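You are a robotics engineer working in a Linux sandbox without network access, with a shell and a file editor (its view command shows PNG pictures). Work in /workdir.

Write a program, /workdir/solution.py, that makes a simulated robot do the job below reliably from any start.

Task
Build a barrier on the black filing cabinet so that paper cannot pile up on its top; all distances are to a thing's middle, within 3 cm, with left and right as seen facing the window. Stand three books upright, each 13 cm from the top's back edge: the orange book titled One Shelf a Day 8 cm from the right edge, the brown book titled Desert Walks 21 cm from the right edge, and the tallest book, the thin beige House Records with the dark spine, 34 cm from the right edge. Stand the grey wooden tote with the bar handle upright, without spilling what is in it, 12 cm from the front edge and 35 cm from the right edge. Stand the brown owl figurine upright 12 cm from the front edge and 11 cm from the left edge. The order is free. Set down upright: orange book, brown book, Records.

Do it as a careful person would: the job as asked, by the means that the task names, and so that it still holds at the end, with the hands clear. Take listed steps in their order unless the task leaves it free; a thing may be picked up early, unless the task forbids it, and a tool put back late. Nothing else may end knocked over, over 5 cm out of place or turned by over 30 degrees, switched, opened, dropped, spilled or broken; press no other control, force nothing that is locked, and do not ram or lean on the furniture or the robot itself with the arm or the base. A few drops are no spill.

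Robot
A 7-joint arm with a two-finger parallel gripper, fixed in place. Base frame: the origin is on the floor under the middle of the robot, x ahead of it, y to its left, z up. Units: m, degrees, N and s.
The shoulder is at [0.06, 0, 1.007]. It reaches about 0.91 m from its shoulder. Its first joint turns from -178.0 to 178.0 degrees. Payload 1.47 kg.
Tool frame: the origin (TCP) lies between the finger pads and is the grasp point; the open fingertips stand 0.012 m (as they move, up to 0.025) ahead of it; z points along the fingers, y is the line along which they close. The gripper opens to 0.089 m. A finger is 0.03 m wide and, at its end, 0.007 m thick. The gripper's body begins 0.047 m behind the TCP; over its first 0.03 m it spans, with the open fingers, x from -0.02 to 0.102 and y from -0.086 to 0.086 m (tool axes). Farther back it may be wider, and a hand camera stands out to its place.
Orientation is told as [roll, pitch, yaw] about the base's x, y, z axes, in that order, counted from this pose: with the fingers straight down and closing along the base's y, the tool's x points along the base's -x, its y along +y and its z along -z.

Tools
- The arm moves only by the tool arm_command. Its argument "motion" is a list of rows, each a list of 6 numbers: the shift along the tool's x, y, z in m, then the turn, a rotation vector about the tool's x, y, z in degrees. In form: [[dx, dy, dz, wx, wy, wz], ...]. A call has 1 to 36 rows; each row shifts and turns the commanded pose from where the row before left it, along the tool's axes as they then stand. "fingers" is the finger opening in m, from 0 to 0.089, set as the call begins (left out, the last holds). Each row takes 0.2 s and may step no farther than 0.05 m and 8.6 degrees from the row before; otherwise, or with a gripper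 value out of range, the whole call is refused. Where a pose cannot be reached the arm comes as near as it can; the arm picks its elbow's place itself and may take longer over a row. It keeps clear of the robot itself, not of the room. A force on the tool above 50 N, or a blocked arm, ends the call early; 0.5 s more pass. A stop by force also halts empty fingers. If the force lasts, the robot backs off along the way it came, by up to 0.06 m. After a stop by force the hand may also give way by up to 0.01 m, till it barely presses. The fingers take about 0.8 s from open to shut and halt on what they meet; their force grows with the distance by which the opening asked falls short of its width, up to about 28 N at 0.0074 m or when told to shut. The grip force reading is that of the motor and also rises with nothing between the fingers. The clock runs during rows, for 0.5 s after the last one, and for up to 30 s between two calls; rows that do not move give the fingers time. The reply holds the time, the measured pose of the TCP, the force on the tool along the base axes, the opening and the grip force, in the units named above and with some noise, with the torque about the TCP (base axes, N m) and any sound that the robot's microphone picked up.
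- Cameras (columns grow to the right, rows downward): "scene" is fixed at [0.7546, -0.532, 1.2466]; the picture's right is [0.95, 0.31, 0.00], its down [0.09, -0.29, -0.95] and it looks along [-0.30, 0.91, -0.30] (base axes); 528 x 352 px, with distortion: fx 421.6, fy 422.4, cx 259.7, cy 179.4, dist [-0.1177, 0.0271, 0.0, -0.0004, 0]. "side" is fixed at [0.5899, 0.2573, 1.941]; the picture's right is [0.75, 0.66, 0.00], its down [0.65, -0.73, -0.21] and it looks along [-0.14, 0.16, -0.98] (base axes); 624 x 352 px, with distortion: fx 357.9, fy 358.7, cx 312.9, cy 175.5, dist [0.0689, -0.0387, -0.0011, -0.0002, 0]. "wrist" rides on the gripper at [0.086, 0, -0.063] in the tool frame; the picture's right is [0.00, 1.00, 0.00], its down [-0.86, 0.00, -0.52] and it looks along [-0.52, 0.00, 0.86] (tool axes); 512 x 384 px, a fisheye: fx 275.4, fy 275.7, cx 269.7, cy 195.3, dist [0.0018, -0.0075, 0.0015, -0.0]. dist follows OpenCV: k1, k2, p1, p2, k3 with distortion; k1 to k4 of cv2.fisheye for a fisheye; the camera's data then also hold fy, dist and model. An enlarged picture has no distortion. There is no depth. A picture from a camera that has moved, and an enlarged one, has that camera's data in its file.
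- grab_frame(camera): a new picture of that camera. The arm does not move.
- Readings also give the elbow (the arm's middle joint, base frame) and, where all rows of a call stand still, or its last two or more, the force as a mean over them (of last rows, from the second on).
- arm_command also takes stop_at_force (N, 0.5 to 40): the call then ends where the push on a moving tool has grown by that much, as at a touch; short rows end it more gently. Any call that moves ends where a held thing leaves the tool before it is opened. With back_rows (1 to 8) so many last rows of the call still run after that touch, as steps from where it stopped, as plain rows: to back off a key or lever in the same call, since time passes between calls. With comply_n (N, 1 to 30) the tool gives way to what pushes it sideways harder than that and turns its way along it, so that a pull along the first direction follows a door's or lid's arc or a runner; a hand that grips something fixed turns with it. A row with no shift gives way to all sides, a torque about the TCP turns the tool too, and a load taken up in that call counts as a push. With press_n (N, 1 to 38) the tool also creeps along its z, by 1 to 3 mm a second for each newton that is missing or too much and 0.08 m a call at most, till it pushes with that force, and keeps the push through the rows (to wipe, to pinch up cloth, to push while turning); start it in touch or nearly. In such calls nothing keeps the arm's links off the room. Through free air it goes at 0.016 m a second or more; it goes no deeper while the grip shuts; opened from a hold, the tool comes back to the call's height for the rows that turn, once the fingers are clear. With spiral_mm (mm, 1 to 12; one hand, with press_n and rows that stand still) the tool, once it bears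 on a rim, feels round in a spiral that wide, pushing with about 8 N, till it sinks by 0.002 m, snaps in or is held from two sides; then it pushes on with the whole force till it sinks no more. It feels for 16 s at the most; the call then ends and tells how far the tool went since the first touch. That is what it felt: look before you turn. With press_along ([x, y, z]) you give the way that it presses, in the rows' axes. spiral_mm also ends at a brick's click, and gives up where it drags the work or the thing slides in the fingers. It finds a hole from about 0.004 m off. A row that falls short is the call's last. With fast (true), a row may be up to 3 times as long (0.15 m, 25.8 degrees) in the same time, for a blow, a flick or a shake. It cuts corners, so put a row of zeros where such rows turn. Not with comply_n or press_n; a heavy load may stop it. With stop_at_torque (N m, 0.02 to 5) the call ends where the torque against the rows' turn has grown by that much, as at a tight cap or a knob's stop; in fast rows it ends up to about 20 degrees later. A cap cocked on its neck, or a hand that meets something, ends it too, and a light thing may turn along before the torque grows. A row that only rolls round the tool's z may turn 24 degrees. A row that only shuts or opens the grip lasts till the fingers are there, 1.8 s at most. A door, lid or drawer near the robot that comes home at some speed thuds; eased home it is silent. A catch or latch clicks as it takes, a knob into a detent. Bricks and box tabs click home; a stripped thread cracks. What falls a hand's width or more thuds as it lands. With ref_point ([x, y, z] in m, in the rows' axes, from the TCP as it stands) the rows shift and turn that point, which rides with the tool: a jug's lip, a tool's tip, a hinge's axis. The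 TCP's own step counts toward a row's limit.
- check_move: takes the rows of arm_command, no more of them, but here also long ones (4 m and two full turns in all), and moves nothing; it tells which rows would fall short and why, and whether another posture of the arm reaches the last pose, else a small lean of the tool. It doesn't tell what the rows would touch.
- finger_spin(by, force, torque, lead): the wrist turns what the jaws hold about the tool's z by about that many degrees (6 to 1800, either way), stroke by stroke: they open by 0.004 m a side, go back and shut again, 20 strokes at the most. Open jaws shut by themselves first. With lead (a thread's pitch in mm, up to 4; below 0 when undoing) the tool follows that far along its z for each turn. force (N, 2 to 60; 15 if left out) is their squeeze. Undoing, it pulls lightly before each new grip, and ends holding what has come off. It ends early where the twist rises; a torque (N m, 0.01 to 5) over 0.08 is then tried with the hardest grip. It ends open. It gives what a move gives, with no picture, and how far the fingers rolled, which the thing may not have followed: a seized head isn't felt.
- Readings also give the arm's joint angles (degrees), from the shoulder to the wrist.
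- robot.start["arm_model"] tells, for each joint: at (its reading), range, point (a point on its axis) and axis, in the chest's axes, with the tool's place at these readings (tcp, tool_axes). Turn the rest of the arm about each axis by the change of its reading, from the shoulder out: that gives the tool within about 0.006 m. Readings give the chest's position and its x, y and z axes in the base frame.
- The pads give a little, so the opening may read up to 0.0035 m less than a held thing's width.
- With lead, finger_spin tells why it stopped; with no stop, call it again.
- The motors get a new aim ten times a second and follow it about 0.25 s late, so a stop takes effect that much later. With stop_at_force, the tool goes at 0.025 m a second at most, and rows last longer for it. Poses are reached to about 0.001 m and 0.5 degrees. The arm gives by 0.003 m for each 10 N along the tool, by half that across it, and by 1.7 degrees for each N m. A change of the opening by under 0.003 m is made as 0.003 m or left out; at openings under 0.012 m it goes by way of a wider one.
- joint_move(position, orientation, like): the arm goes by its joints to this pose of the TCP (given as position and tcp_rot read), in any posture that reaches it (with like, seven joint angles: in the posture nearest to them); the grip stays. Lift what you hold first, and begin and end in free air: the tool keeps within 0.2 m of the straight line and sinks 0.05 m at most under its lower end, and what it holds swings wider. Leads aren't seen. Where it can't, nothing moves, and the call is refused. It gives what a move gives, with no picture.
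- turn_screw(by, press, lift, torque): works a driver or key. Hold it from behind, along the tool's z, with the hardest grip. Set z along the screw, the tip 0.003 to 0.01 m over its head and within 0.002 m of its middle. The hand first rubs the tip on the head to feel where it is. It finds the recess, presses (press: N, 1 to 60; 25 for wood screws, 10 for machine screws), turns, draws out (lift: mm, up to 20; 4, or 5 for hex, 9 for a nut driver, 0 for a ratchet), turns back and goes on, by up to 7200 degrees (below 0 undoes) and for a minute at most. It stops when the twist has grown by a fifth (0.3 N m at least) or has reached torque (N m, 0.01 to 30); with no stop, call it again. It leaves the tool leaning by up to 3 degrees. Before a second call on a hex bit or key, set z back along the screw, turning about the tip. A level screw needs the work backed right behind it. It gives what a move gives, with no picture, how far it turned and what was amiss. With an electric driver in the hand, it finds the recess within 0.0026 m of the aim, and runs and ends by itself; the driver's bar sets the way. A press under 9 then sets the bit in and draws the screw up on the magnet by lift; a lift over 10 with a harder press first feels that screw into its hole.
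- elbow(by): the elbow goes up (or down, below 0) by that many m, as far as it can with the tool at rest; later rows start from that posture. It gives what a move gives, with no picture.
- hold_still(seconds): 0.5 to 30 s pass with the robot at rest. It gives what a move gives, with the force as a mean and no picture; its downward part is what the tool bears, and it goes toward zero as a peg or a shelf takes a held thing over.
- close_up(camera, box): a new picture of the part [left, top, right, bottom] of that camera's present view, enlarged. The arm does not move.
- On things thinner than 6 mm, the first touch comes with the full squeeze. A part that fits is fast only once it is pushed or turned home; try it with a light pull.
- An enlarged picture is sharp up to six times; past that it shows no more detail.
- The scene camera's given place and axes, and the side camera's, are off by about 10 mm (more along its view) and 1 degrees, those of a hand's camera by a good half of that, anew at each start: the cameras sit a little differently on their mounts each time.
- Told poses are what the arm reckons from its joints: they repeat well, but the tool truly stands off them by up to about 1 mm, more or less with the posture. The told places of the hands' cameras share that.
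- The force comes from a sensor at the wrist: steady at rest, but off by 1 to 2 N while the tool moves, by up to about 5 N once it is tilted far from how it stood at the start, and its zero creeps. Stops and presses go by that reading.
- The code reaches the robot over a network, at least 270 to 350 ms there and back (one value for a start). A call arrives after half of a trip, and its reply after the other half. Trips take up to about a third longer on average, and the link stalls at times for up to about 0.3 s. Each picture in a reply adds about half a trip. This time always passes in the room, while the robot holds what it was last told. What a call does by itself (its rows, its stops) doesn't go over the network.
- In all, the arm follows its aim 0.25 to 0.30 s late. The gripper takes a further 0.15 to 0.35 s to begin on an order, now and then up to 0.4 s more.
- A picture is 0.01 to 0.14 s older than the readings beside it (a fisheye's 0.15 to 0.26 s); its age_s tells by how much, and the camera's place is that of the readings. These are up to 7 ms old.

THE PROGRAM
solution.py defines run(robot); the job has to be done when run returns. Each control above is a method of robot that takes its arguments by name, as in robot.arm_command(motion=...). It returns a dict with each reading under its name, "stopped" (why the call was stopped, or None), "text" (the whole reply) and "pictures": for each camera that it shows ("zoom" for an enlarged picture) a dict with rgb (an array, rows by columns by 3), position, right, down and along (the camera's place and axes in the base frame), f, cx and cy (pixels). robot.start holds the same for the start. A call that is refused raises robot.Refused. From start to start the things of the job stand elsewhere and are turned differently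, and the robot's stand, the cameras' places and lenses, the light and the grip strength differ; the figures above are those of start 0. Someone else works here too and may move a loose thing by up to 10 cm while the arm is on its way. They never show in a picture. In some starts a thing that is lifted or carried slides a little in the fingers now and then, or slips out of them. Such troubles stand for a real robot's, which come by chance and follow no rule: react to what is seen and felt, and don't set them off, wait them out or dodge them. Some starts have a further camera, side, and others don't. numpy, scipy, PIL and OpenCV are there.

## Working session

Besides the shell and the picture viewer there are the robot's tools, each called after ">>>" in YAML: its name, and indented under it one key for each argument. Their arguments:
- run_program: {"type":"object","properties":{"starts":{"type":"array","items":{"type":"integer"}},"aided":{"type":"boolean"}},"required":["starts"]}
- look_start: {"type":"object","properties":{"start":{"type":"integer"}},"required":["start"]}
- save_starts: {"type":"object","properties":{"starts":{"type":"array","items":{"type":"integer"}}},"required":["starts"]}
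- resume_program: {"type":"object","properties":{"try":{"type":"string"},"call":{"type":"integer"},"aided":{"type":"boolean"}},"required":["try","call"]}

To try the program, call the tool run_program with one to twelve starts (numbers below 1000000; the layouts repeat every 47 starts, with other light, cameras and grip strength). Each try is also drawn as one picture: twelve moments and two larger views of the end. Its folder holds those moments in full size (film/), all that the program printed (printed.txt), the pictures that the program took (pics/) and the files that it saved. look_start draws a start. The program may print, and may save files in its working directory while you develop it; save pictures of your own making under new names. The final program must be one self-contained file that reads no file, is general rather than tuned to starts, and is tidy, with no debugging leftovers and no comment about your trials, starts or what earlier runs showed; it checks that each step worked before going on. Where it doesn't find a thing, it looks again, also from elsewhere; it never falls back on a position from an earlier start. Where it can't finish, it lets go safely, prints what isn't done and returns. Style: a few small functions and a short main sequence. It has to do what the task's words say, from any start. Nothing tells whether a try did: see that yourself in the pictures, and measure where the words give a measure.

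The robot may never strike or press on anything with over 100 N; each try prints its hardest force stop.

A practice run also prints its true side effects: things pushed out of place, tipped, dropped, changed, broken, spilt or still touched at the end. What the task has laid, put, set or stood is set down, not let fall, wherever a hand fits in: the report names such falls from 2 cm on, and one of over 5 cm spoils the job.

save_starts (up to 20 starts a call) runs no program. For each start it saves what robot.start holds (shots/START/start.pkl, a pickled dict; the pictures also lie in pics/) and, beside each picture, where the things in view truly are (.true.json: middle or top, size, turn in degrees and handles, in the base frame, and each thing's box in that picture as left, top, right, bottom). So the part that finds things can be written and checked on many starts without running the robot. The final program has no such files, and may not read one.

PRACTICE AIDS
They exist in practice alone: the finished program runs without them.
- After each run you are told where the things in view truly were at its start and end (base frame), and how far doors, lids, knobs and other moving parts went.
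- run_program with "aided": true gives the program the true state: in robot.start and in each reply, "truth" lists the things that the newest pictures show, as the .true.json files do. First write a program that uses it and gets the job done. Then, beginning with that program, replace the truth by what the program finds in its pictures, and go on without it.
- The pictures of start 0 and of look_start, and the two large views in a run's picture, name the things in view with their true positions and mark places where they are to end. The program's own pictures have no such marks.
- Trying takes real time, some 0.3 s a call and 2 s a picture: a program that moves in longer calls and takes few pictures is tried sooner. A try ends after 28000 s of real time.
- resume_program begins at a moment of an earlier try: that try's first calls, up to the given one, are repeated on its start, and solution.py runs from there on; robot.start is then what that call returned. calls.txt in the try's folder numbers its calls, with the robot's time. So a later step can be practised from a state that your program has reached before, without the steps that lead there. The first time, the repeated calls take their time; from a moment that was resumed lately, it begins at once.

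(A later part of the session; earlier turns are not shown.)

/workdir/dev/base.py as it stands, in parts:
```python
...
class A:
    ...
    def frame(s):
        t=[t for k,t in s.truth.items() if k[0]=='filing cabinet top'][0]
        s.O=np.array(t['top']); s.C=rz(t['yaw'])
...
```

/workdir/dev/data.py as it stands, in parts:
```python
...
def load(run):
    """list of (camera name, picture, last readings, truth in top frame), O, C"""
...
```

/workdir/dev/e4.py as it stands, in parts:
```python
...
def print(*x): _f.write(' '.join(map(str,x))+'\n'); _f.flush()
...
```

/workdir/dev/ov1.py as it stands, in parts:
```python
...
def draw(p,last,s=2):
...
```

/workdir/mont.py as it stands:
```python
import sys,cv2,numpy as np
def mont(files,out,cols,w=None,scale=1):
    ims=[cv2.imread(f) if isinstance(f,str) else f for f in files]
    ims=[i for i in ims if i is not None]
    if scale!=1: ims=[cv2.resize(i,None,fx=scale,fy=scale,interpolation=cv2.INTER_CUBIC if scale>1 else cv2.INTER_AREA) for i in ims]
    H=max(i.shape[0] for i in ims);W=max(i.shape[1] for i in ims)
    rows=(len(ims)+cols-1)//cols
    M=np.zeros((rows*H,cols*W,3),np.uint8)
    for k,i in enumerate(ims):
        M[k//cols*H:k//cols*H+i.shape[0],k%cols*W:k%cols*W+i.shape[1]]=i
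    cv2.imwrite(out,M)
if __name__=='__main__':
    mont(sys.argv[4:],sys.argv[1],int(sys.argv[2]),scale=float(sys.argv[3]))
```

View /workdir/v/o.png

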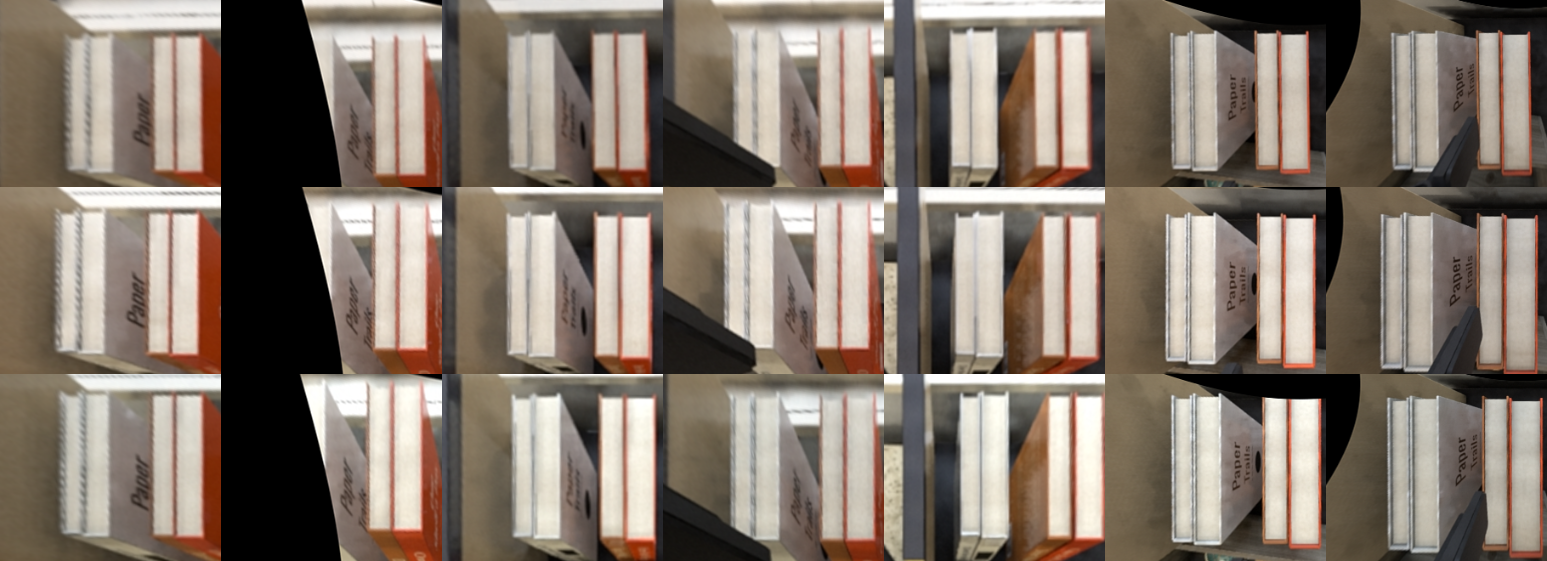

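```bash
mkdir -p /workdir/src; cd /workdir; cat > src/a_head.py <<'E'
"""Build the barrier on the filing cabinet.

Places are (u, v, yaw) in the frame of the cabinet's top: u to the right, v toward the window,
z up from the top. Things are found with the hand's camera and carried just clear of the top,
round each other, so that whatever slips in the fingers lands upright.
"""
from collections import namedtuple

import cv2
import numpy as np
from scipy import ndimage, optimize, sparse
from scipy.spatial.transform import Rotation

TOP_HEIGHT = 0.78
HALF_TOP = np.array([0.38, 0.24])

# Colours as (log brightness, log red/green, log green/blue), each with its tolerance.
COLOURS = {
    'black': ((3.90, 0.04, -0.02), (0.50, 0.12, 0.10)),
    'pages': ((5.40, 0.03, 0.05), (0.30, 0.15, 0.15)),
    'orange': ((4.30, 1.15, 0.60), (0.70, 0.35, 0.45)),
    'brown': ((4.35, 0.50, 0.55), (0.70, 0.17, 0.28)),
    'spine': ((4.42, 0.00, -0.08), (0.25, 0.10, 0.09)),
    'beige': ((4.60, 0.16, 0.25), (0.45, 0.10, 0.12)),
    'wood': ((5.02, 0.04, 0.08), (0.25, 0.10, 0.10)),
    'owl': ((4.10, 0.30, 0.50), (0.60, 0.12, 0.15)),
}
# What shows of a thing from above: a patch (length, width) at a height, its colour, the colour
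# beside it, and the breadth of the rim that is compared with it.
Look = namedtuple('Look', 'size height colour beside rim')
LOOKS = {
    'top': Look(2 * HALF_TOP, 0.0, 'black', None, 0.03),
    'tote': Look((0.35, 0.024), 0.335, 'wood', None, 0.012),
    'orange': Look((0.160, 0.028), 0.245, 'pages', 'orange', 0.006),
    'brown': Look((0.160, 0.022), 0.241, 'pages', 'brown', 0.006),
    'records': Look((0.255, 0.021), 0.305, 'spine', 'beige', 0.008),
    'other books': Look((0.160, 0.050), 0.243, 'pages', None, 0.008),
    'owl': Look((0.056, 0.056), 0.05, 'owl', 'black', 0.012),
}
# The room that a thing takes, as boxes (length, width, height).
BOXES = {
    'tote': [(0.35, 0.155, 0.18), (0.35, 0.115, 0.27), (0.35, 0.07, 0.35)],
    'orange': [(0.165, 0.034, 0.248)],
    'brown': [(0.165, 0.028, 0.244)],
    'records': [(0.255, 0.021, 0.305)],
    'other books': [(0.165, 0.054, 0.246)],
    'owl': [(0.06, 0.06, 0.102)],
}


def turn(axis, degrees):
    return Rotation.from_euler(axis, degrees, degrees=True).as_matrix()


def tool_axes(yaw, tilt=0, roll=0):
    """Fingers down with the camera's side toward yaw; tilt leans them that way, roll across."""
    return turn('z', yaw) @ turn('x', roll) @ np.diag([1.0, -1, -1]) @ turn('y', tilt)


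def placed(place, points):
    """Points given in a thing's own frame, in the top's frame."""
    return np.asarray(points) @ turn('z', place[2]).T + [place[0], place[1], 0]


def grid(centre, half, cell):
    u, v = (c + cell * np.arange(-round(h / cell), round(h / cell) + 1) for c, h in zip(centre, half))
    return np.dstack(np.meshgrid(u, v))


def outside(name, size, place, points):
    """How far points lie outside a thing's outline; below 0 inside."""
    local = (points - place[:2]) @ turn('z', place[2])[:2, :2]
    if name == 'owl':
        return np.linalg.norm(local, axis=-1) - size[0] / 2
    return np.maximum(abs(local[..., 0]) - size[0] / 2, abs(local[..., 1]) - size[1] / 2)
E
cat > src/b_see.py <<'E'


# ---------------------------------------------------------------- seeing

class View:
    """A picture of the hand's camera, taken with the fingers wide open."""

    def __init__(self, rig, picture):
        self.rig, self.picture = rig, picture
        r, g, b = np.log(picture['rgb'].astype(np.float32) + 8).transpose(2, 0, 1)
        row, column = np.indices(r.shape)
        down, aside = row - picture['cy'], abs(column - picture['cx'])
        hand = (down > 33) & (aside > 85) & (aside < 135 + 0.75 * down) | (down > 165)
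        clear = ~hand & (np.hypot(down, aside) < 280)
        self.tone = np.dstack([(r + g + b) / 3, r - g, g - b, clear]).astype(np.float32)

    def camera(self, mount=None):
        """Place and axes of the camera in the top's frame, corrected for how it sits on its mount."""
        mount = self.rig.mount if mount is None else mount
        axes = self.rig.axes.T @ np.array([self.picture[k] for k in ('right', 'down', 'along')]).T
        position = (self.picture['position'] - self.rig.origin) @ self.rig.axes
        return position + axes @ mount[:3], axes @ Rotation.from_rotvec(mount[3:]).as_matrix()

    def pixels(self, points, mount=None):
        position, axes = self.camera(mount)
        ray, lens = (points - position) @ axes, self.picture
        across = np.hypot(ray[..., :1], ray[..., 1:2]) + 1e-9
        angle = np.arctan2(across, ray[..., 2:])
        bent = angle * np.polyval([*lens['dist'][::-1], 1], angle ** 2)
        return ray[..., :2] / across * bent * [lens['f'], lens['fy']] + [lens['cx'], lens['cy']]

    def on_plane(self, points, height, things):
        """The colours at a grid of points at a height, and where neither hand nor things hide them."""
        pixels = self.pixels(np.dstack([points, np.full(points.shape[:2], height)])).astype(np.float32)
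        tone = cv2.remap(self.tone, pixels, None, cv2.INTER_LINEAR)
        clear, eye = (tone[..., 3] > 0.99).astype(np.uint8), self.camera()[0]
        for name, place in things.items():
            for length, width, top in BOXES[name]:
                if top > height + 0.02:
                    foot = placed(place, [(a * length / 2, b * width / 2, 0) for a in (-1, 1) for b in (-1, 1)])
                    shadow = eye + (foot - eye) * (eye[2] - height) / max(eye[2] - top, 0.01)
                    corners = (np.r_[foot, shadow][:, :2] - points[0, 0]) / (points[1, 1] - points[0, 0])
                    cv2.fillConvexPoly(clear, cv2.convexHull(corners.round().astype(np.int32)), 0)
        return tone[..., :3], clear


def likeness(tone, colour):
    if colour is None:
        return 0
    mean, tolerance = np.float32(COLOURS[colour])
    return np.exp(-0.5 * (((tone - mean) / tolerance) ** 2).sum(-1))


def match(name, views, things, centre, reach, yaws, cell):
    """The best place for a thing's patch within reach of centre, and its contrast with its rim."""
    look = LOOKS[name]
    patch = grid((0, 0), [np.hypot(*look.size) / 2 + look.rim] * 2, cell)
    points = grid(centre, np.add(reach, patch[-1, -1]), cell)
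    votes, count = 0, 0.2
    for view in views:
        tone, clear = view.on_plane(points, look.height, things)
        votes = votes + clear * (likeness(tone, look.colour) - 0.5 * likeness(tone, look.beside) - 0.4)
        count = count + clear
    votes = (votes / count).astype(np.float32)
    rim = len(patch) // 2
    middles = points[rim:-rim, rim:-rim]
    taken = sum(outside(n, BOXES[n][0], p, middles) < 0.005 for n, p in things.items())
    best = (None, -np.inf)
    for yaw in yaws:
        distance = outside(name, look.size, (0, 0, yaw), patch)
        inner, outer = (np.clip((edge - distance) / cell + 0.5, 0, 1) for edge in (0, look.rim))
        kernel = inner / inner.sum() - (outer - inner) / (outer - inner).sum()
        score = cv2.matchTemplate(votes, kernel.astype(np.float32), cv2.TM_CCORR) - taken
        at = np.unravel_index(score.argmax(), score.shape)
        if score[at] > best[1]:
            best = (np.array([*middles[at], yaw]), score[at])
    return best


def refine(name, views, things, place, reach=0.008):
    yaws = place[2] + np.arange(-3, 3.1, 0.5) if name != 'owl' else [0]
    return match(name, views, things, place[:2], (reach, reach), yaws, 0.002 if name == 'top' else 0.001)


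def find(name, views, things):
    yaws = np.arange(-45, 135, 3) if name != 'owl' else [0]
    place, _ = match(name, views, things, (0, 0), HALF_TOP, yaws, 0.003)
    return refine(name, views, things, place)
E
cat > dev/off.py <<'E'
import sys,os,time; sys.path.insert(0,'/workdir')
import importlib.util
D={}; exec(open('/workdir/dev/data.py').read(),D)
from mont import mont
for f in ('a_head','b_see'): exec(open(f'/workdir/src/{f}.py').read())
np.set_printoptions(precision=1,suppress=True,linewidth=200)
class FakeRig:
    def __init__(s,O,C): s.origin,s.axes,s.mount=O,C,np.zeros(6)
def truth(t):
    o={}
    for n,k,d in [('tote','tote',0),('orange','orange',90),('brown','brown',90),('records','record',90),('owl','owl',0)]:
        if k in t: o[n]=np.array([t[k][0],t[k][1],t[k][3]+d])
    if 'grey1' in t and 'grey2' in t: o['other books']=np.array([(t['grey1'][0]+.015+t['grey2'][0]-.011)/2,t['grey1'][1],90])
    return o
def err(p,t): return np.array([(p[0]-t[0])*1000,(p[1]-t[1])*1000,(p[2]-t[2]+90)%180-90])
E
cat > dev/t1.py <<'E'
exec(open('/workdir/dev/off.py').read())
for run in ['007_start%d'%i for i in (1,3,7,13,19,23,25,28)]:
    pics,O,C,log=D['load'](run)
    rig=FakeRig(O,C)
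    w=[(View(rig,p),t) for c,p,_,t in pics if c=='wrist']
    for idx in ([2,4,6],[-5,-3,-1]):
        T=truth(w[idx[-1]][1]); views=[w[i][0] for i in idx]
        things={}; t0=time.time(); s=''
        for n in list(LOOKS)[1:]:
            p,sc=find(n,views,things); things[n]=p
            s+=f' {n[:3]} {sc:.2f} {err(p,T[n])}'
        print(run[4:],s,'%.1fs'%(time.time()-t0))
E
python3 dev/t1.py
```

```text
start1  tot 0.52 [-14.9   7.3   0. ] ora 0.79 [2.  5.9 0. ] bro 0.77 [0.8 5.4 0.5] rec 0.61 [2.6 6.5 0. ] oth 0.58 [1.5 5.1 0.5] owl 0.46 [  1.2   7.  -77. ] 1.6s
start1  tot 0.47 [-13.2   5.8   1. ] ora 0.59 [ 0.3  4.6 -0.5] bro 0.70 [ 1.2  5.  -0.5] rec 0.54 [2.5 5.4 0. ] oth 0.47 [2.5 4.1 0.5] owl 0.25 [-460.5  303.5  -77. ] 1.8s
start3  tot 0.50 [ 7.1 -1.7  0. ] ora 0.80 [-6.   0.9  0.5] bro 0.77 [-7.2  0.4  0.5] rec 0.62 [-4.4 -1.5  0. ] oth 0.60 [-5.5 -0.9  0.5] owl 0.38 [-8.   4.9 73. ] 1.9s
start3  tot 0.51 [-12.9   2.1   1. ] ora 0.68 [-6.1  4.6 -0.5] bro 0.76 [-6.1  2.7  0.5] rec 0.59 [-2.9 -0.3  0. ] oth 0.47 [-4.5 -1.9  0.5] owl 0.28 [ 2.8  4.2 72. ] 1.8s
start7  tot 0.53 [ 8.9 -1.   0. ] ora 0.82 [-5.   0.9  0. ] bro 0.80 [-5.5  1.1  0.5] rec 0.52 [-3.4  1.5  0. ] oth 0.60 [-4.1  0.1  0.5] owl 0.52 [-8.8  0.5 80. ] 1.7s
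start7  tot 0.48 [-19.8   1.4   0.5] ora 0.43 [-725.6  235.2   63.5] bro 0.38 [-353.1  -15.5  -89.5] rec 0.70 [-3.4 -0.5  0. ] oth 0.29 [236.9 121.1  89.5] owl 0.31 [ 8.2  5.8 82. ] 1.4s
start13  tot 0.58 [-17.1  -3.    0. ] ora 0.42 [-36.    5.9   0. ] bro 0.30 [34.5  2.1 -0.5] rec 0.39 [-2.4  2.5  0. ] oth 0.38 [-3.1  2.1 -0.5] owl 0.37 [-15.9  -5.6  30. ] 1.5s
start13  tot 0.56 [-9.9 -4.5  0. ] ora 0.54 [-97.2   6.2  -1.5] bro 0.40 [113.6   2.   -2.5] rec 0.32 [-5.8 -1.9  2. ] oth 0.31 [-173.1  123.1   88.5] owl 0.31 [10.5  1.5 28. ] 1.5s
start19  tot 0.49 [10.6 14.3  0. ] ora 0.85 [ 0.  14.9 -0.5] bro 0.84 [-0.5 16.1 -0.5] rec 0.62 [ 1.6 16.5 -0.5] oth 0.63 [ 0.9 15.1 -0.5] owl 0.51 [ -2.5  15.4 -26. ] 1.8s
start19  tot 0.40 [-14.9  14.1  -0.5] ora 0.75 [ 1.  13.1 -1. ] bro 0.88 [ 1.  13.4 -1. ] rec 0.53 [ 0.5 14.4 -0.5] oth 0.49 [ 1.9 14.1 -0.5] owl 0.26 [-461.5  320.6  -28. ] 1.8s
start23  tot 0.55 [ 4.6 -0.7  0. ] ora 0.65 [-4.   6.9  0. ] bro 0.56 [-7.5  6.1  1. ] rec 0.57 [-6.4  4.5  0. ] oth 0.52 [-5.1  5.1  0.5] owl 0.58 [ -3.3   4.1 -71. ] 1.5s
start23  tot 0.53 [-6.7  2.1  1. ] ora 0.66 [-131.8    5.3   -0.5] bro 0.49 [134.3  13.7   0.5] rec 0.72 [-4.1  1.   0.5] oth 0.41 [-5.1  3.1  0.5] owl 0.36 [  6.5   8.5 -71. ] 1.5s
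start25  tot 0.56 [-23.1  -2.4   0. ] ora 0.73 [-4.7 -0.8 -0.5] bro 0.63 [-7.2 -0.6  0.5] rec 0.59 [-5.4 -1.5 -0.5] oth 0.56 [-5.8 -1.6 -0.5] owl 0.49 [ -5.1  -4.3 -68. ] 1.6s
start25  tot 0.56 [-3.2 -3.9  0. ] ora 0.79 [-2.8 -2.3  0.5] bro 0.80 [-2.1 -2.3 -0.5] rec 0.65 [-6.8 -3.7  0. ] oth 0.44 [-5.8 -2.6 -0.5] owl 0.37 [  2.9  -1.5 -68. ] 1.8s
start28  tot 0.53 [10.9 -2.4  0. ] ora 0.36 [-29.3  12.2   0.5] bro 0.25 [40.5  5.7 -0.5] rec 0.36 [3.3 7.8 0. ] oth 0.37 [-2.1  8.4  5.5] owl 0.45 [ -6.1  -1.  -77. ] 1.5s
start28  tot 0.53 [-3.3  0.6  0.5] ora 0.51 [17.9  9.6 -0.5] bro 0.40 [12.5  8.7 -0.5] rec 0.33 [-0.7  4.4  2. ] oth 0.29 [-201.1  128.4   88. ] owl 0.22 [-112.5  325.1  -78. ] 1.9s
```

```bash
cd /workdir; cat > dev/t2.py <<'E'
exec(open('/workdir/dev/off.py').read())
for run in ['007_start%d'%i for i in (1,3,7,13,19,23,25,28)]:
    pics,O,C,log=D['load'](run)
    rig=FakeRig(O,C)
    w=[(View(rig,p),t) for c,p,_,t in pics if c=='wrist']
    T=truth(w[6][1])
    for i in range(2,9):
        s=''
        for n in ['tote','orange','brown','records']:
            p,sc=find(n,[w[i][0]],{})
            s+=f' {n[:3]} {sc:.2f} {str(err(p,T[n])):24s}'
        print(run[4:],i,s)
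E
python3 dev/t2.py
```

```text
start1 2  tot 0.33 [92.1 -8.7 -0.5]         ora 0.72 [2.  4.9 0. ]            bro 0.62 [-0.2  4.4  0.5]         rec 0.28 [ 5.6  6.5 -0.5]        
start1 3  tot 0.09 [-3.9  8.3 -3. ]         ora 0.59 [-2.  -0.1  0.5]         bro 0.51 [-3.2 -0.6 -0.5]         rec 0.17 [ 112.6 -338.5  -17.5]  
start1 4  tot 0.34 [11.1  5.3  0.5]         ora 0.67 [1.  6.9 0. ]            bro 0.67 [0.8 5.4 0.5]            rec 0.52 [1.6 6.5 0. ]           
start1 5  tot 0.26 [5.1 0.3 0.5]            ora 0.60 [ 6.  -0.1  0.5]         bro 0.52 [-63.2 129.4 -89.5]      rec 0.20 [ 8.6 -5.5  0. ]        
start1 6  tot 0.36 [-11.9   8.3   0.5]      ora 0.73 [2.  6.9 0. ]            bro 0.77 [0.8 6.4 0.5]            rec 0.59 [  1.6 -21.5   0. ]     
start1 7  tot 0.10 [ 55.1  99.3 -80. ]      ora 0.72 [2.  5.9 0. ]            bro 0.71 [1.8 5.4 0. ]            rec 0.29 [3.6 6.5 1. ]           
start1 8  tot 0.05 [219.1 187.3 -24.5]      ora 0.65 [2.  7.9 0. ]            bro 0.65 [1.8 6.4 0.5]            rec 0.14 [ 65.6 -64.5 -50.5]     
start3 2  tot 0.37 [ 91.1 -15.7   0. ]      ora 0.72 [-6.  -2.1  0.5]         bro 0.63 [-8.2 -2.6  0.5]         rec 0.29 [-0.4 -1.5 -0.5]        
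start3 3  tot 0.14 [328.1 148.3   1. ]      ora 0.68 [-5.  -6.1  1. ]         bro 0.62 [-6.2 -6.6  0.5]         rec 0.18 [ 109.6 -338.5  -17. ]  
start3 4  tot 0.33 [5.1 0.3 1.5]            ora 0.71 [-6.   1.9  0.5]         bro 0.70 [-7.2  0.4  0.5]         rec 0.55 [-4.4 -1.5  0. ]        
start3 5  tot 0.30 [1.1 3.3 1. ]            ora 0.66 [-1.   4.9  0.5]         bro 0.62 [-2.2  4.4  0.5]         rec 0.20 [ 5.6 -6.5  1.5]        
start3 6  tot 0.33 [10.1  3.3  2.5]         ora 0.77 [-5.   3.9  0.5]         bro 0.81 [-6.2  2.4  0.5]         rec 0.61 [ -5.4 -25.5   1. ]     
start3 7  tot 0.10 [ 51.1  96.3 -79.5]      ora 0.76 [-7.   2.9  0.5]         bro 0.78 [-7.2  1.4  0.5]         rec 0.25 [-5.4 -0.5  1. ]        
start3 8  tot 0.05 [116.1 111.3 -79. ]      ora 0.66 [-6.   1.9  0.5]         bro 0.67 [-6.2  1.4  0.5]         rec 0.15 [ 62.6 -65.5 -50.5]     
start7 2  tot 0.37 [102.9 -15.   -0.5]      ora 0.75 [-4.  -0.1 -0.5]         bro 0.65 [-5.5  0.1  0. ]         rec 0.25 [-1.4  2.5  0. ]        
start7 3  tot 0.13 [-2.1 -1.  -0.5]         ora 0.65 [-1.  -5.1  0. ]         bro 0.58 [-0.5 -4.9 -0.5]         rec 0.15 [ 108.6 -341.5  -17.5]  
start7 4  tot 0.34 [ 5.9 -1.   0. ]         ora 0.72 [-5.   0.9  0.5]         bro 0.70 [-5.5  1.1  0.5]         rec 0.45 [-4.4 -0.5 -0.5]        
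start7 5  tot 0.29 [-0.1  4.   0. ]         ora 0.62 [-1.   2.9  0.5]         bro 0.55 [-1.5  3.1  0. ]         rec 0.15 [119.6 118.5  75. ]     
start7 6  tot 0.34 [-234.1  232.     8.5]   ora 0.78 [-5.   0.9  0.5]         bro 0.80 [-5.5  1.1  0.5]         rec 0.49 [-4.4  1.5  0.5]        
start7 7  tot 0.09 [247.9 274.   -1. ]      ora 0.74 [-4.   1.9  0. ]         bro 0.76 [-3.5  2.1  0.5]         rec 0.33 [-2.4  0.5  0. ]        
start7 8  tot 0.05 [259.9 128.  -36. ]      ora 0.69 [-4.   2.9  0. ]         bro 0.69 [-3.5  2.1  0.5]         rec 0.13 [ 61.6 -68.5 -50.5]     
start13 2  tot 0.39 [ 92.9 -19.   -0.5]      ora 0.75 [-11.    6.9  -0.5]      bro 0.67 [-13.5   6.1  -0.5]      rec 0.23 [424.6 -55.5  87. ]     
start13 3  tot 0.14 [328.9 146.   -3. ]      ora 0.67 [-3.   8.9  0.5]         bro 0.64 [-5.5  9.1 -0.5]         rec 0.19 [ 115.6 -328.5  -17. ]  
start13 4  tot 0.36 [-5.1 -6.   0. ]         ora 0.69 [-2.   2.9 -0.5]         bro 0.71 [-3.5  3.1  0. ]         rec 0.47 [-9.4  1.5 -1. ]        
start13 5  tot 0.33 [3.9 1.  0. ]            ora 0.66 [-3.   9.9  0.5]         bro 0.63 [-5.5 10.1 -0.5]         rec 0.17 [171.6  49.5 -90. ]     
start13 6  tot 0.35 [-233.1  233.     9. ]   ora 0.75 [5.  2.9 0. ]            bro 0.77 [3.5 2.1 0. ]            rec 0.61 [ -2.4 -27.5   0. ]     
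start13 7  tot 0.12 [198.9 282.   -3. ]      ora 0.67 [-36.    4.9  -0.5]      bro 0.70 [-2.5 -4.9 -0.5]         rec 0.26 [-22.4 -14.5   0. ]     
start13 8  tot 0.08 [109.9 107.  -81.5]      ora 0.57 [ 0.   3.9 -0.5]         bro 0.58 [-3.5  5.1  0.5]         rec 0.14 [ 36.6 -26.5 -20.5]     
start19 2  tot 0.31 [-9.4 18.3 -1. ]         ora 0.77 [ 1.  15.9 -0.5]         bro 0.72 [-0.5 17.1 -0.5]         rec 0.26 [ 2.6 19.5  0.5]        
start19 3  tot 0.12 [372.6 150.3   7. ]      ora 0.72 [-10.   -0.1  -0.5]      bro 0.69 [-9.5  1.1 -0.5]         rec 0.19 [ 109.6 -327.5  -17. ]  
start19 4  tot 0.38 [10.6 14.3  0. ]         ora 0.74 [ 0.  14.9 -0.5]         bro 0.76 [-0.5 15.1 -0.5]         rec 0.53 [ 1.6 16.5 -1. ]        
start19 5  tot 0.30 [14.6  3.3 -1. ]         ora 0.67 [15.  -0.1 -0.5]         bro 0.64 [15.5  1.1 -0.5]         rec 0.24 [22.6 -6.5  0. ]        
start19 6  tot 0.37 [-229.4  242.3    8. ]   ora 0.78 [ 1.  13.9 -0.5]         bro 0.82 [ 0.5 14.1 -1. ]         rec 0.60 [  1.6 -13.5   0. ]     
start19 7  tot 0.09 [ 47.6 291.3 -77.5]      ora 0.75 [-1.  15.9 -0.5]         bro 0.75 [-0.5 16.1 -0.5]         rec 0.28 [ 4.6 18.5  1. ]        
start19 8  tot 0.05 [217.6 193.3 -22. ]      ora 0.67 [-1.  17.9 -0.5]         bro 0.67 [-0.5 18.1 -0.5]         rec 0.14 [ 64.6 -61.5 -50. ]     
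start23 2  tot 0.37 [ 97.6 -14.7   0. ]      ora 0.80 [-9.   5.9  0.5]         bro 0.72 [-9.5  6.1  0.5]         rec 0.24 [-8.4  3.5  0. ]        
start23 3  tot 0.13 [327.6 154.3   1.5]      ora 0.71 [-10.    0.9   0.5]      bro 0.69 [-11.5   2.1   0.5]      rec 0.17 [ 111.6 -330.5  -17. ]  
start23 4  tot 0.38 [ 2.6 -0.7  0.5]         ora 0.78 [-5.   6.9  0.5]         bro 0.78 [-5.5  6.1  0.5]         rec 0.48 [-7.4  3.5  0. ]        
start23 5  tot 0.32 [3.6 1.3 0.5]            ora 0.66 [0.  2.9 0.5]            bro 0.63 [-0.5  3.1  0.5]         rec 0.16 [  31.6 -173.5   87. ]  
start23 6  tot 0.35 [12.6  0.3  1. ]         ora 0.79 [-1.   7.9  0.5]         bro 0.74 [-1.5  8.1  0.5]         rec 0.60 [-5.4  4.5  0.5]        
start23 7  tot 0.09 [294.6  81.3 -31. ]      ora 0.77 [-4.   3.9  0.5]         bro 0.77 [-4.5  4.1  0.5]         rec 0.26 [-11.4  -2.5   1.5]     
start23 8  tot 0.05 [-12.4 162.3  46. ]      ora 0.60 [-4.   2.9  0.5]         bro 0.58 [-5.5  3.1  1. ]         rec 0.13 [ 65.6 -64.5 -51. ]     
start25 2  tot 0.38 [ 91.9 -18.4   0. ]      ora 0.74 [-7.7  0.2 -0.5]         bro 0.65 [-10.2   0.4  -0.5]      rec 0.26 [-7.4  1.5 -1. ]        
start25 3  tot 0.17 [237.9 215.6   7.5]      ora 0.68 [ 3.3 -1.8  0.5]         bro 0.63 [ 1.8 -0.6 -0.5]         rec 0.18 [ 113.6 -329.5  -17.5]  
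start25 4  tot 0.35 [-0.1 -4.4  0.5]         ora 0.75 [-5.7 -0.8 -0.5]         bro 0.75 [-6.2 -1.6  0.5]         rec 0.53 [-5.4 -1.5 -1. ]        
start25 5  tot 0.27 [-3.1  5.6 -0.5]         ora 0.65 [-6.7  9.2  0.5]         bro 0.61 [-7.2 10.4 -0.5]         rec 0.19 [175.6  46.5  89.5]     
start25 6  tot 0.33 [10.9 -3.4  1.5]         ora 0.78 [-2.7 -1.8  0. ]         bro 0.80 [-3.2 -1.6  0. ]         rec 0.62 [-3.4 -1.5  0. ]        
start25 7  tot 0.08 [294.9  83.6 -31.5]      ora 0.76 [-4.7 -1.8 -0.5]         bro 0.77 [-5.2 -1.6 -0.5]         rec 0.28 [-12.4  -7.5   0. ]     
start25 8  tot 0.06 [107.9 108.6 -82.5]      ora 0.64 [-4.7 -2.8  0. ]         bro 0.62 [-6.2 -2.6  0.5]         rec 0.14 [ 46.6  -5.5 -24.5]     
start28 2  tot 0.38 [ 91.9 -14.4  -0.5]      ora 0.73 [-5.3 12.2  0. ]         bro 0.65 [-7.5 10.7  0.5]         rec 0.24 [-12.7   9.8  -0.5]     
start28 3  tot 0.15 [323.9 153.6  -2. ]      ora 0.62 [-9.3 15.2  0.5]         bro 0.58 [-11.5  14.7  -0.5]      rec 0.18 [ 111.3 -341.2  -17.5]  
start28 4  tot 0.34 [248.9 314.6   8.5]      ora 0.63 [-30.3  11.2   0.5]      bro 0.65 [2.5 7.7 0.5]            rec 0.45 [-2.7  6.8 -0.5]        
start28 5  tot 0.32 [ 7.9 -4.4  0. ]         ora 0.65 [3.7 4.2 0.5]            bro 0.61 [ 1.5  3.7 -0.5]         rec 0.16 [172.3  43.8 -90. ]     
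start28 6  tot 0.34 [-230.1  236.6    8.5]   ora 0.67 [-23.3  11.2   0. ]      bro 0.68 [10.5  7.7 -0.5]         rec 0.54 [  4.3 -25.2   0. ]     
start28 7  tot 0.09 [292.9  79.6 -32. ]      ora 0.66 [-29.3   7.2   0. ]      bro 0.68 [ 3.5  0.7 -0.5]         rec 0.26 [-13.7  -9.2   0. ]     
start28 8  tot 0.05 [ 73.9 114.6 -83. ]      ora 0.59 [ 5.7  9.2 -0.5]         bro 0.63 [2.5 8.7 1. ]            rec 0.15 [ 65.3 -64.2 -50.5]     
```

```bash
cd /workdir; head -24 runs/007_start1/out.txt | cut -c1-260; head -14 runs/007_start13/out.txt | cut -c1-260; for r in runs/00[67]_*; do echo $r $(grep -A1 '^grip 0.0 ' $r/out.txt | grep '^go' | sed -E 's/.* F \[([^]]*)\].*/\1/' | awk '{print $3}'); done
```

```text
go [-0.2261 -0.1913  0.45  ] at [-0.2257 -0.1913  0.4493] angerr 0.1 F [-0.   0.1 -0.2] T [-0.03 -0.    0.  ] op 0.0887 0.0 None [85.3, -4.6, 1.4, 77.8, 0.1, 106.7, -93.4] 1.3
    * orange [-0.041  0.089  0.124] 0.0 0
    * brown [-0.073  0.093  0.122] 0.0 0
    * grey1 [-0.147  0.092  0.123] 0.0 0
    * grey2 [-0.174  0.093  0.123] 0.0 0
    * record [-0.233  0.103  0.152] 0.0 0
    * tote [-0.154 -0.127  0.175] -8.0 0
    * owl [ 0.283 -0.198  0.051] 77.0 0
    * wball [-0.098 -0.115  0.057] 30.0 18
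    * gball [-0.206 -0.1    0.057] 30.0 18
go [ 0.05 -0.1   0.48] at [ 0.0498 -0.1     0.4811] angerr 0.2 F [-0.1 -0.2  0.3] T [ 0.01 -0.01 -0.01] op 0.0887 0.0 None [52.5, -22.9, -5.0, 96.6, -2.9, 86.3, 2.2] 6.6
clock: 7.7
position: [0.3428, 0.2801, 1.2608]
tcp_rot: [0.2, 20.0, -134.9]
force: [0.0, -0.2, 0.0]
ft_torque: [0.03, 0.0, 0.01]
opening: 0.0887
grasp_force: 0.0
joint angles: [52.5, -22.9, -5.1, 96.7, -3.0, 86.2, 2.1]
elbow: [0.023, -0.0548, 1.2971]
out of reach, approached as far as the arm can: row 1
chest position: [0.0001, 0.0003, 1.0068]
chest axes: [[1.0, 0.0, 0.0], [0.0, 1.0, 0.0], [0.0, 0.0, 1.0]]
go [ 0.2  -0.15  0.52] at [ 0.1994 -0.1508  0.5193] angerr 0.4 F [-0.1 -0.4  0.4] T [ 0.03  0.   -0.01] op 0.0887 0.0 None [50.5, -32.2, -21.4, 98.5, -3.1, 82.8, -16.2] 9.6
go [ 0.2506 -0.3325  0.45  ] at [ 0.2507 -0.3331  0.45  ] angerr 0.1 F [-0.3 -0.1  0.1] T [ 0.03 -0.04  0.  ] op 0.0887 0.1 None [-84.8, -37.2, 42.9, 90.1, 27.3, 116.1, 144.4] 1.7
    * orange [-0.041  0.089  0.124] 0.0 0
    * brown [-0.074  0.092  0.122] 0.0 0
    * record [-0.233  0.103  0.152] 0.0 0
    * tote [-0.155 -0.128  0.175] -8.0 0
    * owl [ 0.365 -0.035  0.051] 150.0 0
go [ 0.2507 -0.3331  0.45  ] at [ 0.25   -0.3326  0.45  ] angerr 0.1 F [0.  0.  0.1] T [-0.    0.01  0.01] op 0.0887 0.1 None [-55.7, -25.4, 32.8, 91.4, 14.3, 109.9, 54.5] 6.1
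go [ 0.05 -0.1   0.48] at [ 0.0501 -0.0996  0.4808] angerr 0.4 F [-0.3 -0.1  0.5] T [ 0.01 -0.01 -0.01] op 0.0887 0.2 None [-20.9, -20.0, 41.8, 87.7, 20.8, 88.1, -20.8] 10.6
clock: 11.9
position: [0.414, 0.2798, 1.2605]
tcp_rot: [0.3, 20.2, -135.1]
force: [-0.1, 0.0, 0.1]
ft_torque: [0.01, -0.01, 0.01]
opening: 0.0887
runs/006_start0
runs/006_start11
runs/006_start12
runs/006_start4
runs/007_start1 -7.7 -6.2 -3. -2.9 -14.5 -8.5
runs/007_start13 -7.6 -6.2 0.2 -2.9 -13.5 0.4
runs/007_start19 -7.6 -6. -2.4 -2.8 -12.9 -7.6
runs/007_start23 -7.9 -6.1 -3.3 -3. -13.3 -7.9
runs/007_start25 -7.9 -6.4 -3.6 -2.9 -13.9 -8.
runs/007_start28 -7.7 -5.9 -3. -3. -13.9 -8.6
runs/007_start3 -7.1 -6.2 -2.8 -2.3 -13.7 -7.7
runs/007_start7 -7.8 -6.4 -3.3 -3.1 -13.5 -8.3grep: runs/006_start0/out.txt: No such file or directory
grep: runs/006_start11/out.txt: No such file or directory
grep: runs/006_start12/out.txt: No such file or directory
grep: runs/006_start4/out.txt: No such file or directory
```

```bash
cd /workdir; cat > src/c_plan.py <<'E'


# ---------------------------------------------------------------- planning

def room_map(things, clutter):
    """A function that tells how far points are from the things, the clutter and the wall."""
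    cell, corner = 0.005, np.array([*PLAN[0, 0], 0])
    height = np.where(PLAN[..., 1] > HALF_TOP[1] + 0.045, 1, 0.04 * clutter)
    for name, place in things.items():
        for box in BOXES[name]:
            height = np.maximum(height, box[2] * (outside(name, box, place, PLAN) < 0))
    free = height.T[..., None] <= np.arange(0, 0.45, cell)
    distance = (ndimage.distance_transform_edt(free) - 0.5) * cell
    return lambda points: ndimage.map_coordinates(
        distance, np.moveaxis((points - corner) / cell, -1, 0), order=1, mode='nearest')


def unit(vectors):
    return vectors / np.linalg.norm(vectors, axis=-1, keepdims=True)


def arm_room(room, shoulder, tcp, axes):
    """The least margin that hand, wrist and forearm keep to the things and to the limits of reach."""
    finger = axes[:, 2]
    side = unit(np.cross(finger, (tcp - 0.247 * finger - shoulder) * [1, 1, 0]))
    wrist = tcp - 0.247 * finger + 0.076 * np.cross(finger, side)
    reach = np.linalg.norm(wrist - shoulder, axis=-1)
    back = unit(shoulder + [0, 0, 0.2] - wrist)
    balls = [(tcp + axes @ centre, radius) for *centre, radius in HAND]
    balls += [(wrist + a * back + b * side, 0.05) for a in (0, 0.07, 0.14) for b in (0, 0.06)]
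    return np.min([0.642 - reach, reach - 0.2] + [room(centre) - radius for centre, radius in balls], axis=0)


def approach(shoulder, grasp, axes):
    """The points from which the hand comes down to a grasp: high above it, and just short of it."""
    near = grasp - 0.09 * axes[:, 2]
    out = (near - shoulder)[:2]
    return np.array([*(shoulder[:2] + out * min(1, 0.42 / np.linalg.norm(out))), FREE_HEIGHT]), near


def cheapest_way(cost, start, end_cost):
    """The cells from start to the best end on a lattice, and what that way costs."""
    steps = np.linalg.norm(np.indices((3, 3, 3)) - 1, axis=0)
    total, before = np.full(cost.shape, np.inf), None
    total[start] = 0
    while not np.array_equal(total, before):
        before = total
        total = np.minimum(total, cost + ndimage.grey_erosion(total, structure=-steps, mode='nearest'))
    way = [np.unravel_index((total + end_cost).argmin(), cost.shape)]
    price, total = (total + end_cost).min(), np.pad(total, 1, constant_values=np.inf)
    while price < np.inf and way[-1] != start:
        around = total[tuple(slice(i, i + 3) for i in way[-1])] + np.where(steps > 0, steps, np.inf)
        way.append(tuple(np.add(way[-1], np.unravel_index(around.argmin(), (3, 3, 3))) - 1))
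    return tuple(np.transpose(way[::-1])), price


def plan(shoulder, things, clutter, name, target, slack):
    """The hand's poses that carry a thing round the others to within slack of target, or None."""
    place, (length, width, _) = things[name], BOXES[name][0]
    room = room_map({n: p for n, p in things.items() if n != name}, clutter)
    low = np.minimum(np.round((0.03 - HALF_TOP - place[:2]) / 0.01), 0).astype(int)
    high = np.maximum(np.round((HALF_TOP - 0.03 - place[:2]) / 0.01), 0).astype(int)
    spots = place[:2] + 0.01 * np.moveaxis(np.mgrid[low[0]:high[0] + 1, low[1]:high[1] + 1], 0, -1)
    yaws = place[2] + np.arange(-30, 31, 5)
    outline = grid((0, 0), (length / 2 + 0.005, width / 2 + 0.005), 0.002).reshape(-1, 2)
    outline = outline[abs(outside(name, (length, width), np.zeros(3), outline)) <= 0.001]
    outline = np.c_[outline, np.zeros(len(outline))][np.unique((outline / 0.015).round(), axis=0, return_index=True)[1]]
    feet, tcps = (np.dstack([spots, np.full(spots.shape[:2], z)]) for z in (LIFT, GRIPS[name].height))
    body = np.dstack([room(feet[:, :, None] + outline @ turn('z', yaw).T).min(-1) for yaw in yaws])
    miss = np.linalg.norm(spots - target, axis=-1)[..., None]
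    askew = abs((yaws + 45) % 90 - 45) * (name != 'owl')
    best = (None, np.inf)
    for yaw, tilt, roll in GRIPS[name].ways:
        axes = [tool_axes(y + yaw, tilt, roll) for y in yaws]
        margin = np.minimum(body, np.dstack([arm_room(room, shoulder, tcps, a) for a in axes]))
        cost = np.where(margin > 0.004, (0.03 / np.maximum(margin, 0.004)) ** 2, np.inf)
        end_cost = np.where(miss < slack, 0.5 * miss / slack * 100 + askew + 3 * cost, np.inf)
        way, price = cheapest_way(cost, (*-low, len(yaws) // 2), end_cost)
        poses = [(tcps[i, j], axes[k]) for i, j, k in zip(*way)]
        for tcp, held in poses[0], poses[-1]:
            line = np.linspace(*approach(shoulder, tcp, held), 12)
            if arm_room(room, shoulder, np.r_[line, np.linspace(line[-1], tcp, 4)], held).min() < 0.004:
                price = np.inf
        if price < best[1]:
            best = (poses, price, (yaw, tilt, roll), margin[way].min(), yaws[way[2][-1]])
    return best
E
python3 - <<'E'
import re
s=open('/workdir/src/a_head.py').read()
s=s.replace('''

def turn(axis''','''# How a thing is held: the height of the grasp, the fingers' opening round it, the width that they
# then read, its weight, and the ways (yaw, tilt, roll) that the hand may stand to it.
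Grip = namedtuple('Grip', 'height opening width weight ways')
ON_BOOK = [(0, tilt, 0) for tilt in (10, 20, 28, 36)]
GRIPS = {
    'tote': Grip(0.335, 0.089, 0.022, 13.3, [(yaw, 0, roll * sign) for yaw, sign in ((0, 1), (180, -1)) for roll in (0, 15, 25)]),
    'orange': Grip(0.230, 0.06, 0.034, 7.5, ON_BOOK),
    'brown': Grip(0.226, 0.06, 0.028, 6.2, ON_BOOK),
    'records': Grip(0.286, 0.06, 0.021, 8.3, ON_BOOK),
    'owl': Grip(0.058, 0.089, 0.060, 3.0, [(yaw, tilt, 0) for yaw in (0, 45, 90, 135, 180) for tilt in (-20, 0, 20)]),
}
# The hand as balls (x, y, z, radius) in the tool's frame.
HAND = [(0, y, -0.062, 0.015) for y in (-0.07, -0.035, 0, 0.035, 0.07)] + [
    (0.045, 0, -0.065, 0.018), (0.085, 0, -0.068, 0.02), (-0.03, 0, -0.11, 0.035),
    (0, 0, -0.1, 0.045), (0, 0, -0.15, 0.045), (0, 0, -0.2, 0.045), (0, 0, -0.247, 0.05)]
LIFT, FREE_HEIGHT = 0.014, 0.47


def turn(axis''',1)
s+='''

PLAN = grid((0, 0), HALF_TOP + 0.1, 0.005)
'''
open('/workdir/src/a_head.py','w').write(s)
E
cat > dev/tp.py <<'E'
exec(open('/workdir/dev/off.py').read()); exec(open('/workdir/src/c_plan.py').read())
import json,glob,pickle
def layout(s):
    th=[t for f in glob.glob(f'/workdir/shots/{s}/pics/*.true.json') for t in json.load(open(f))['things']]
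    top=[t for t in th if t['name'].startswith('filing cabinet top')][0]; O=np.array(top['top']);C=turn('z',top['yaw'])
    owl=[t for t in th if t['name']=='owl figurine']
    if not owl: return None
    return (np.array([.06,0,1.007])-O)@C,((np.array(owl[0]['centre'])-O)@C)[:2]
def base(owl):
    return {'tote':np.array([-.155,-.127,-8]),'orange':np.array([-.041,.089,90]),'brown':np.array([-.0735,.092,90]),'records':np.array([-.233,.103,90]),'other books':np.array([-.1585,.092,90]),'owl':np.array([*owl,0.])}
clutter=(PLAN[...,0]<-.249)&(PLAN[...,1]<.232)&((PLAN[...,1]+.002)/.234>(-.249-PLAN[...,0])/.144)
GOALS={'orange':(.3,.11),'brown':(.17,.11),'records':(.04,.11),'tote':(.03,-.12),'owl':(-.27,-.12)}
def sim(S,things,draw=None):
    out=[]
    def bring(n,t,slack=.012):
        t0=time.time()
        if np.linalg.norm(things[n][:2]-t)<slack: return True
        r=plan(S,things,clutter,n,np.array(t),slack)
        if r[0] is None: out.append(f'{n}:none'); return False
        if draw is not None: draw.append(pic(things,n,r[0]))
        things[n]=np.array([*r[0][-1][0][:2],r[4]]); out.append(f'{n}{r[2]} c{r[1]:.0f} m{r[3]*1000:.0f} ->{things[n][0]:.2f},{things[n][1]:.2f},{r[4]:.0f} {time.time()-t0:.0f}s'); return True
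    if not bring('owl',GOALS['owl']):
        if not bring('tote',(.19,.03),.05):
            bring('owl',(.32,-.19),.03); bring('tote',(.19,.03),.05)
        bring('owl',GOALS['owl'])
    bring('tote',(.19,-.15),.04)
    for n in ('orange','brown','records','tote'): bring(n,GOALS[n])
    return out
def pic(things,name,poses):
    im=np.full((300,420,3),255,np.uint8); px=lambda p:(np.asarray(p)[...,:2]*[500,-500]+[210,150]).round().astype(np.int32)
    cv2.rectangle(im,px(-HALF_TOP),px(HALF_TOP),(0,0,0))
    for p in PLAN[clutter]: cv2.circle(im,px(p),1,(200,200,200),-1)
    def box(n,p,c):
        l,w,_=BOXES[n][0]; cv2.polylines(im,[px(placed(p,[(-l/2,-w/2,0),(l/2,-w/2,0),(l/2,w/2,0),(-l/2,w/2,0)]))],True,c)
    y0=np.degrees(np.arctan2(*poses[0][1][1::-1,1]))
    for t,a in poses[::3]+poses[-1:]: box(name,[t[0],t[1],things[name][2]+np.degrees(np.arctan2(*a[1::-1,1]))-y0],(255,190,120))
    for n,p in things.items(): box(n,p,(0,0,200))
    cv2.polylines(im,[px([t for t,a in poses])],False,(0,128,0))
    return im
if __name__=='__main__':
    ims=[]
    for s in sys.argv[1:]:
        L=layout(s)
        if L is None: continue
        print(s,(L[0]*100),L[1]*100); d=[]
        for o in sim(L[0],base(L[1]),d): print('   ',o)
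        ims+=d
    mont(ims[:16],'/workdir/v/o.png',4)
E
python3 dev/tp.py 0 13
```

```text
0 [ -0.2 -54.8  22.7] [ 19.5 -14. ]
    owl:none
    tote(0, 0, 15) c166 m12 ->0.20,0.03,2 3s
    owl(45, 20, 0) c81 m37 ->-0.27,-0.12,-15 7s
    tote(0, 0, 15) c33 m41 ->0.20,-0.15,2 2s
    orange(0, 20, 0) c73 m9 ->0.30,0.11,90 2s
    brown(0, 10, 0) c57 m25 ->0.17,0.11,90 2s
    records(0, 28, 0) c188 m4 ->0.04,0.11,90 2s
    tote(0, 0, 0) c53 m26 ->0.04,-0.12,2 3s
13 [ -0.2 -54.8  22.7] [36.5 -3.5]
    owl:none
    tote:none
    owl(90, 20, 0) c28 m149 ->0.32,-0.19,0 6s
    tote(0, 0, 15) c73 m14 ->0.20,0.03,2 3s
    owl(45, 0, 0) c102 m46 ->-0.27,-0.12,-20 7s
    tote(0, 0, 15) c33 m41 ->0.20,-0.15,2 3s
    orange(0, 20, 0) c73 m9 ->0.30,0.11,90 2s
    brown(0, 10, 0) c57 m25 ->0.17,0.11,90 1s
    records(0, 28, 0) c194 m4 ->0.04,0.11,90 1s
    tote(0, 0, 0) c53 m26 ->0.04,-0.12,2 2s
```

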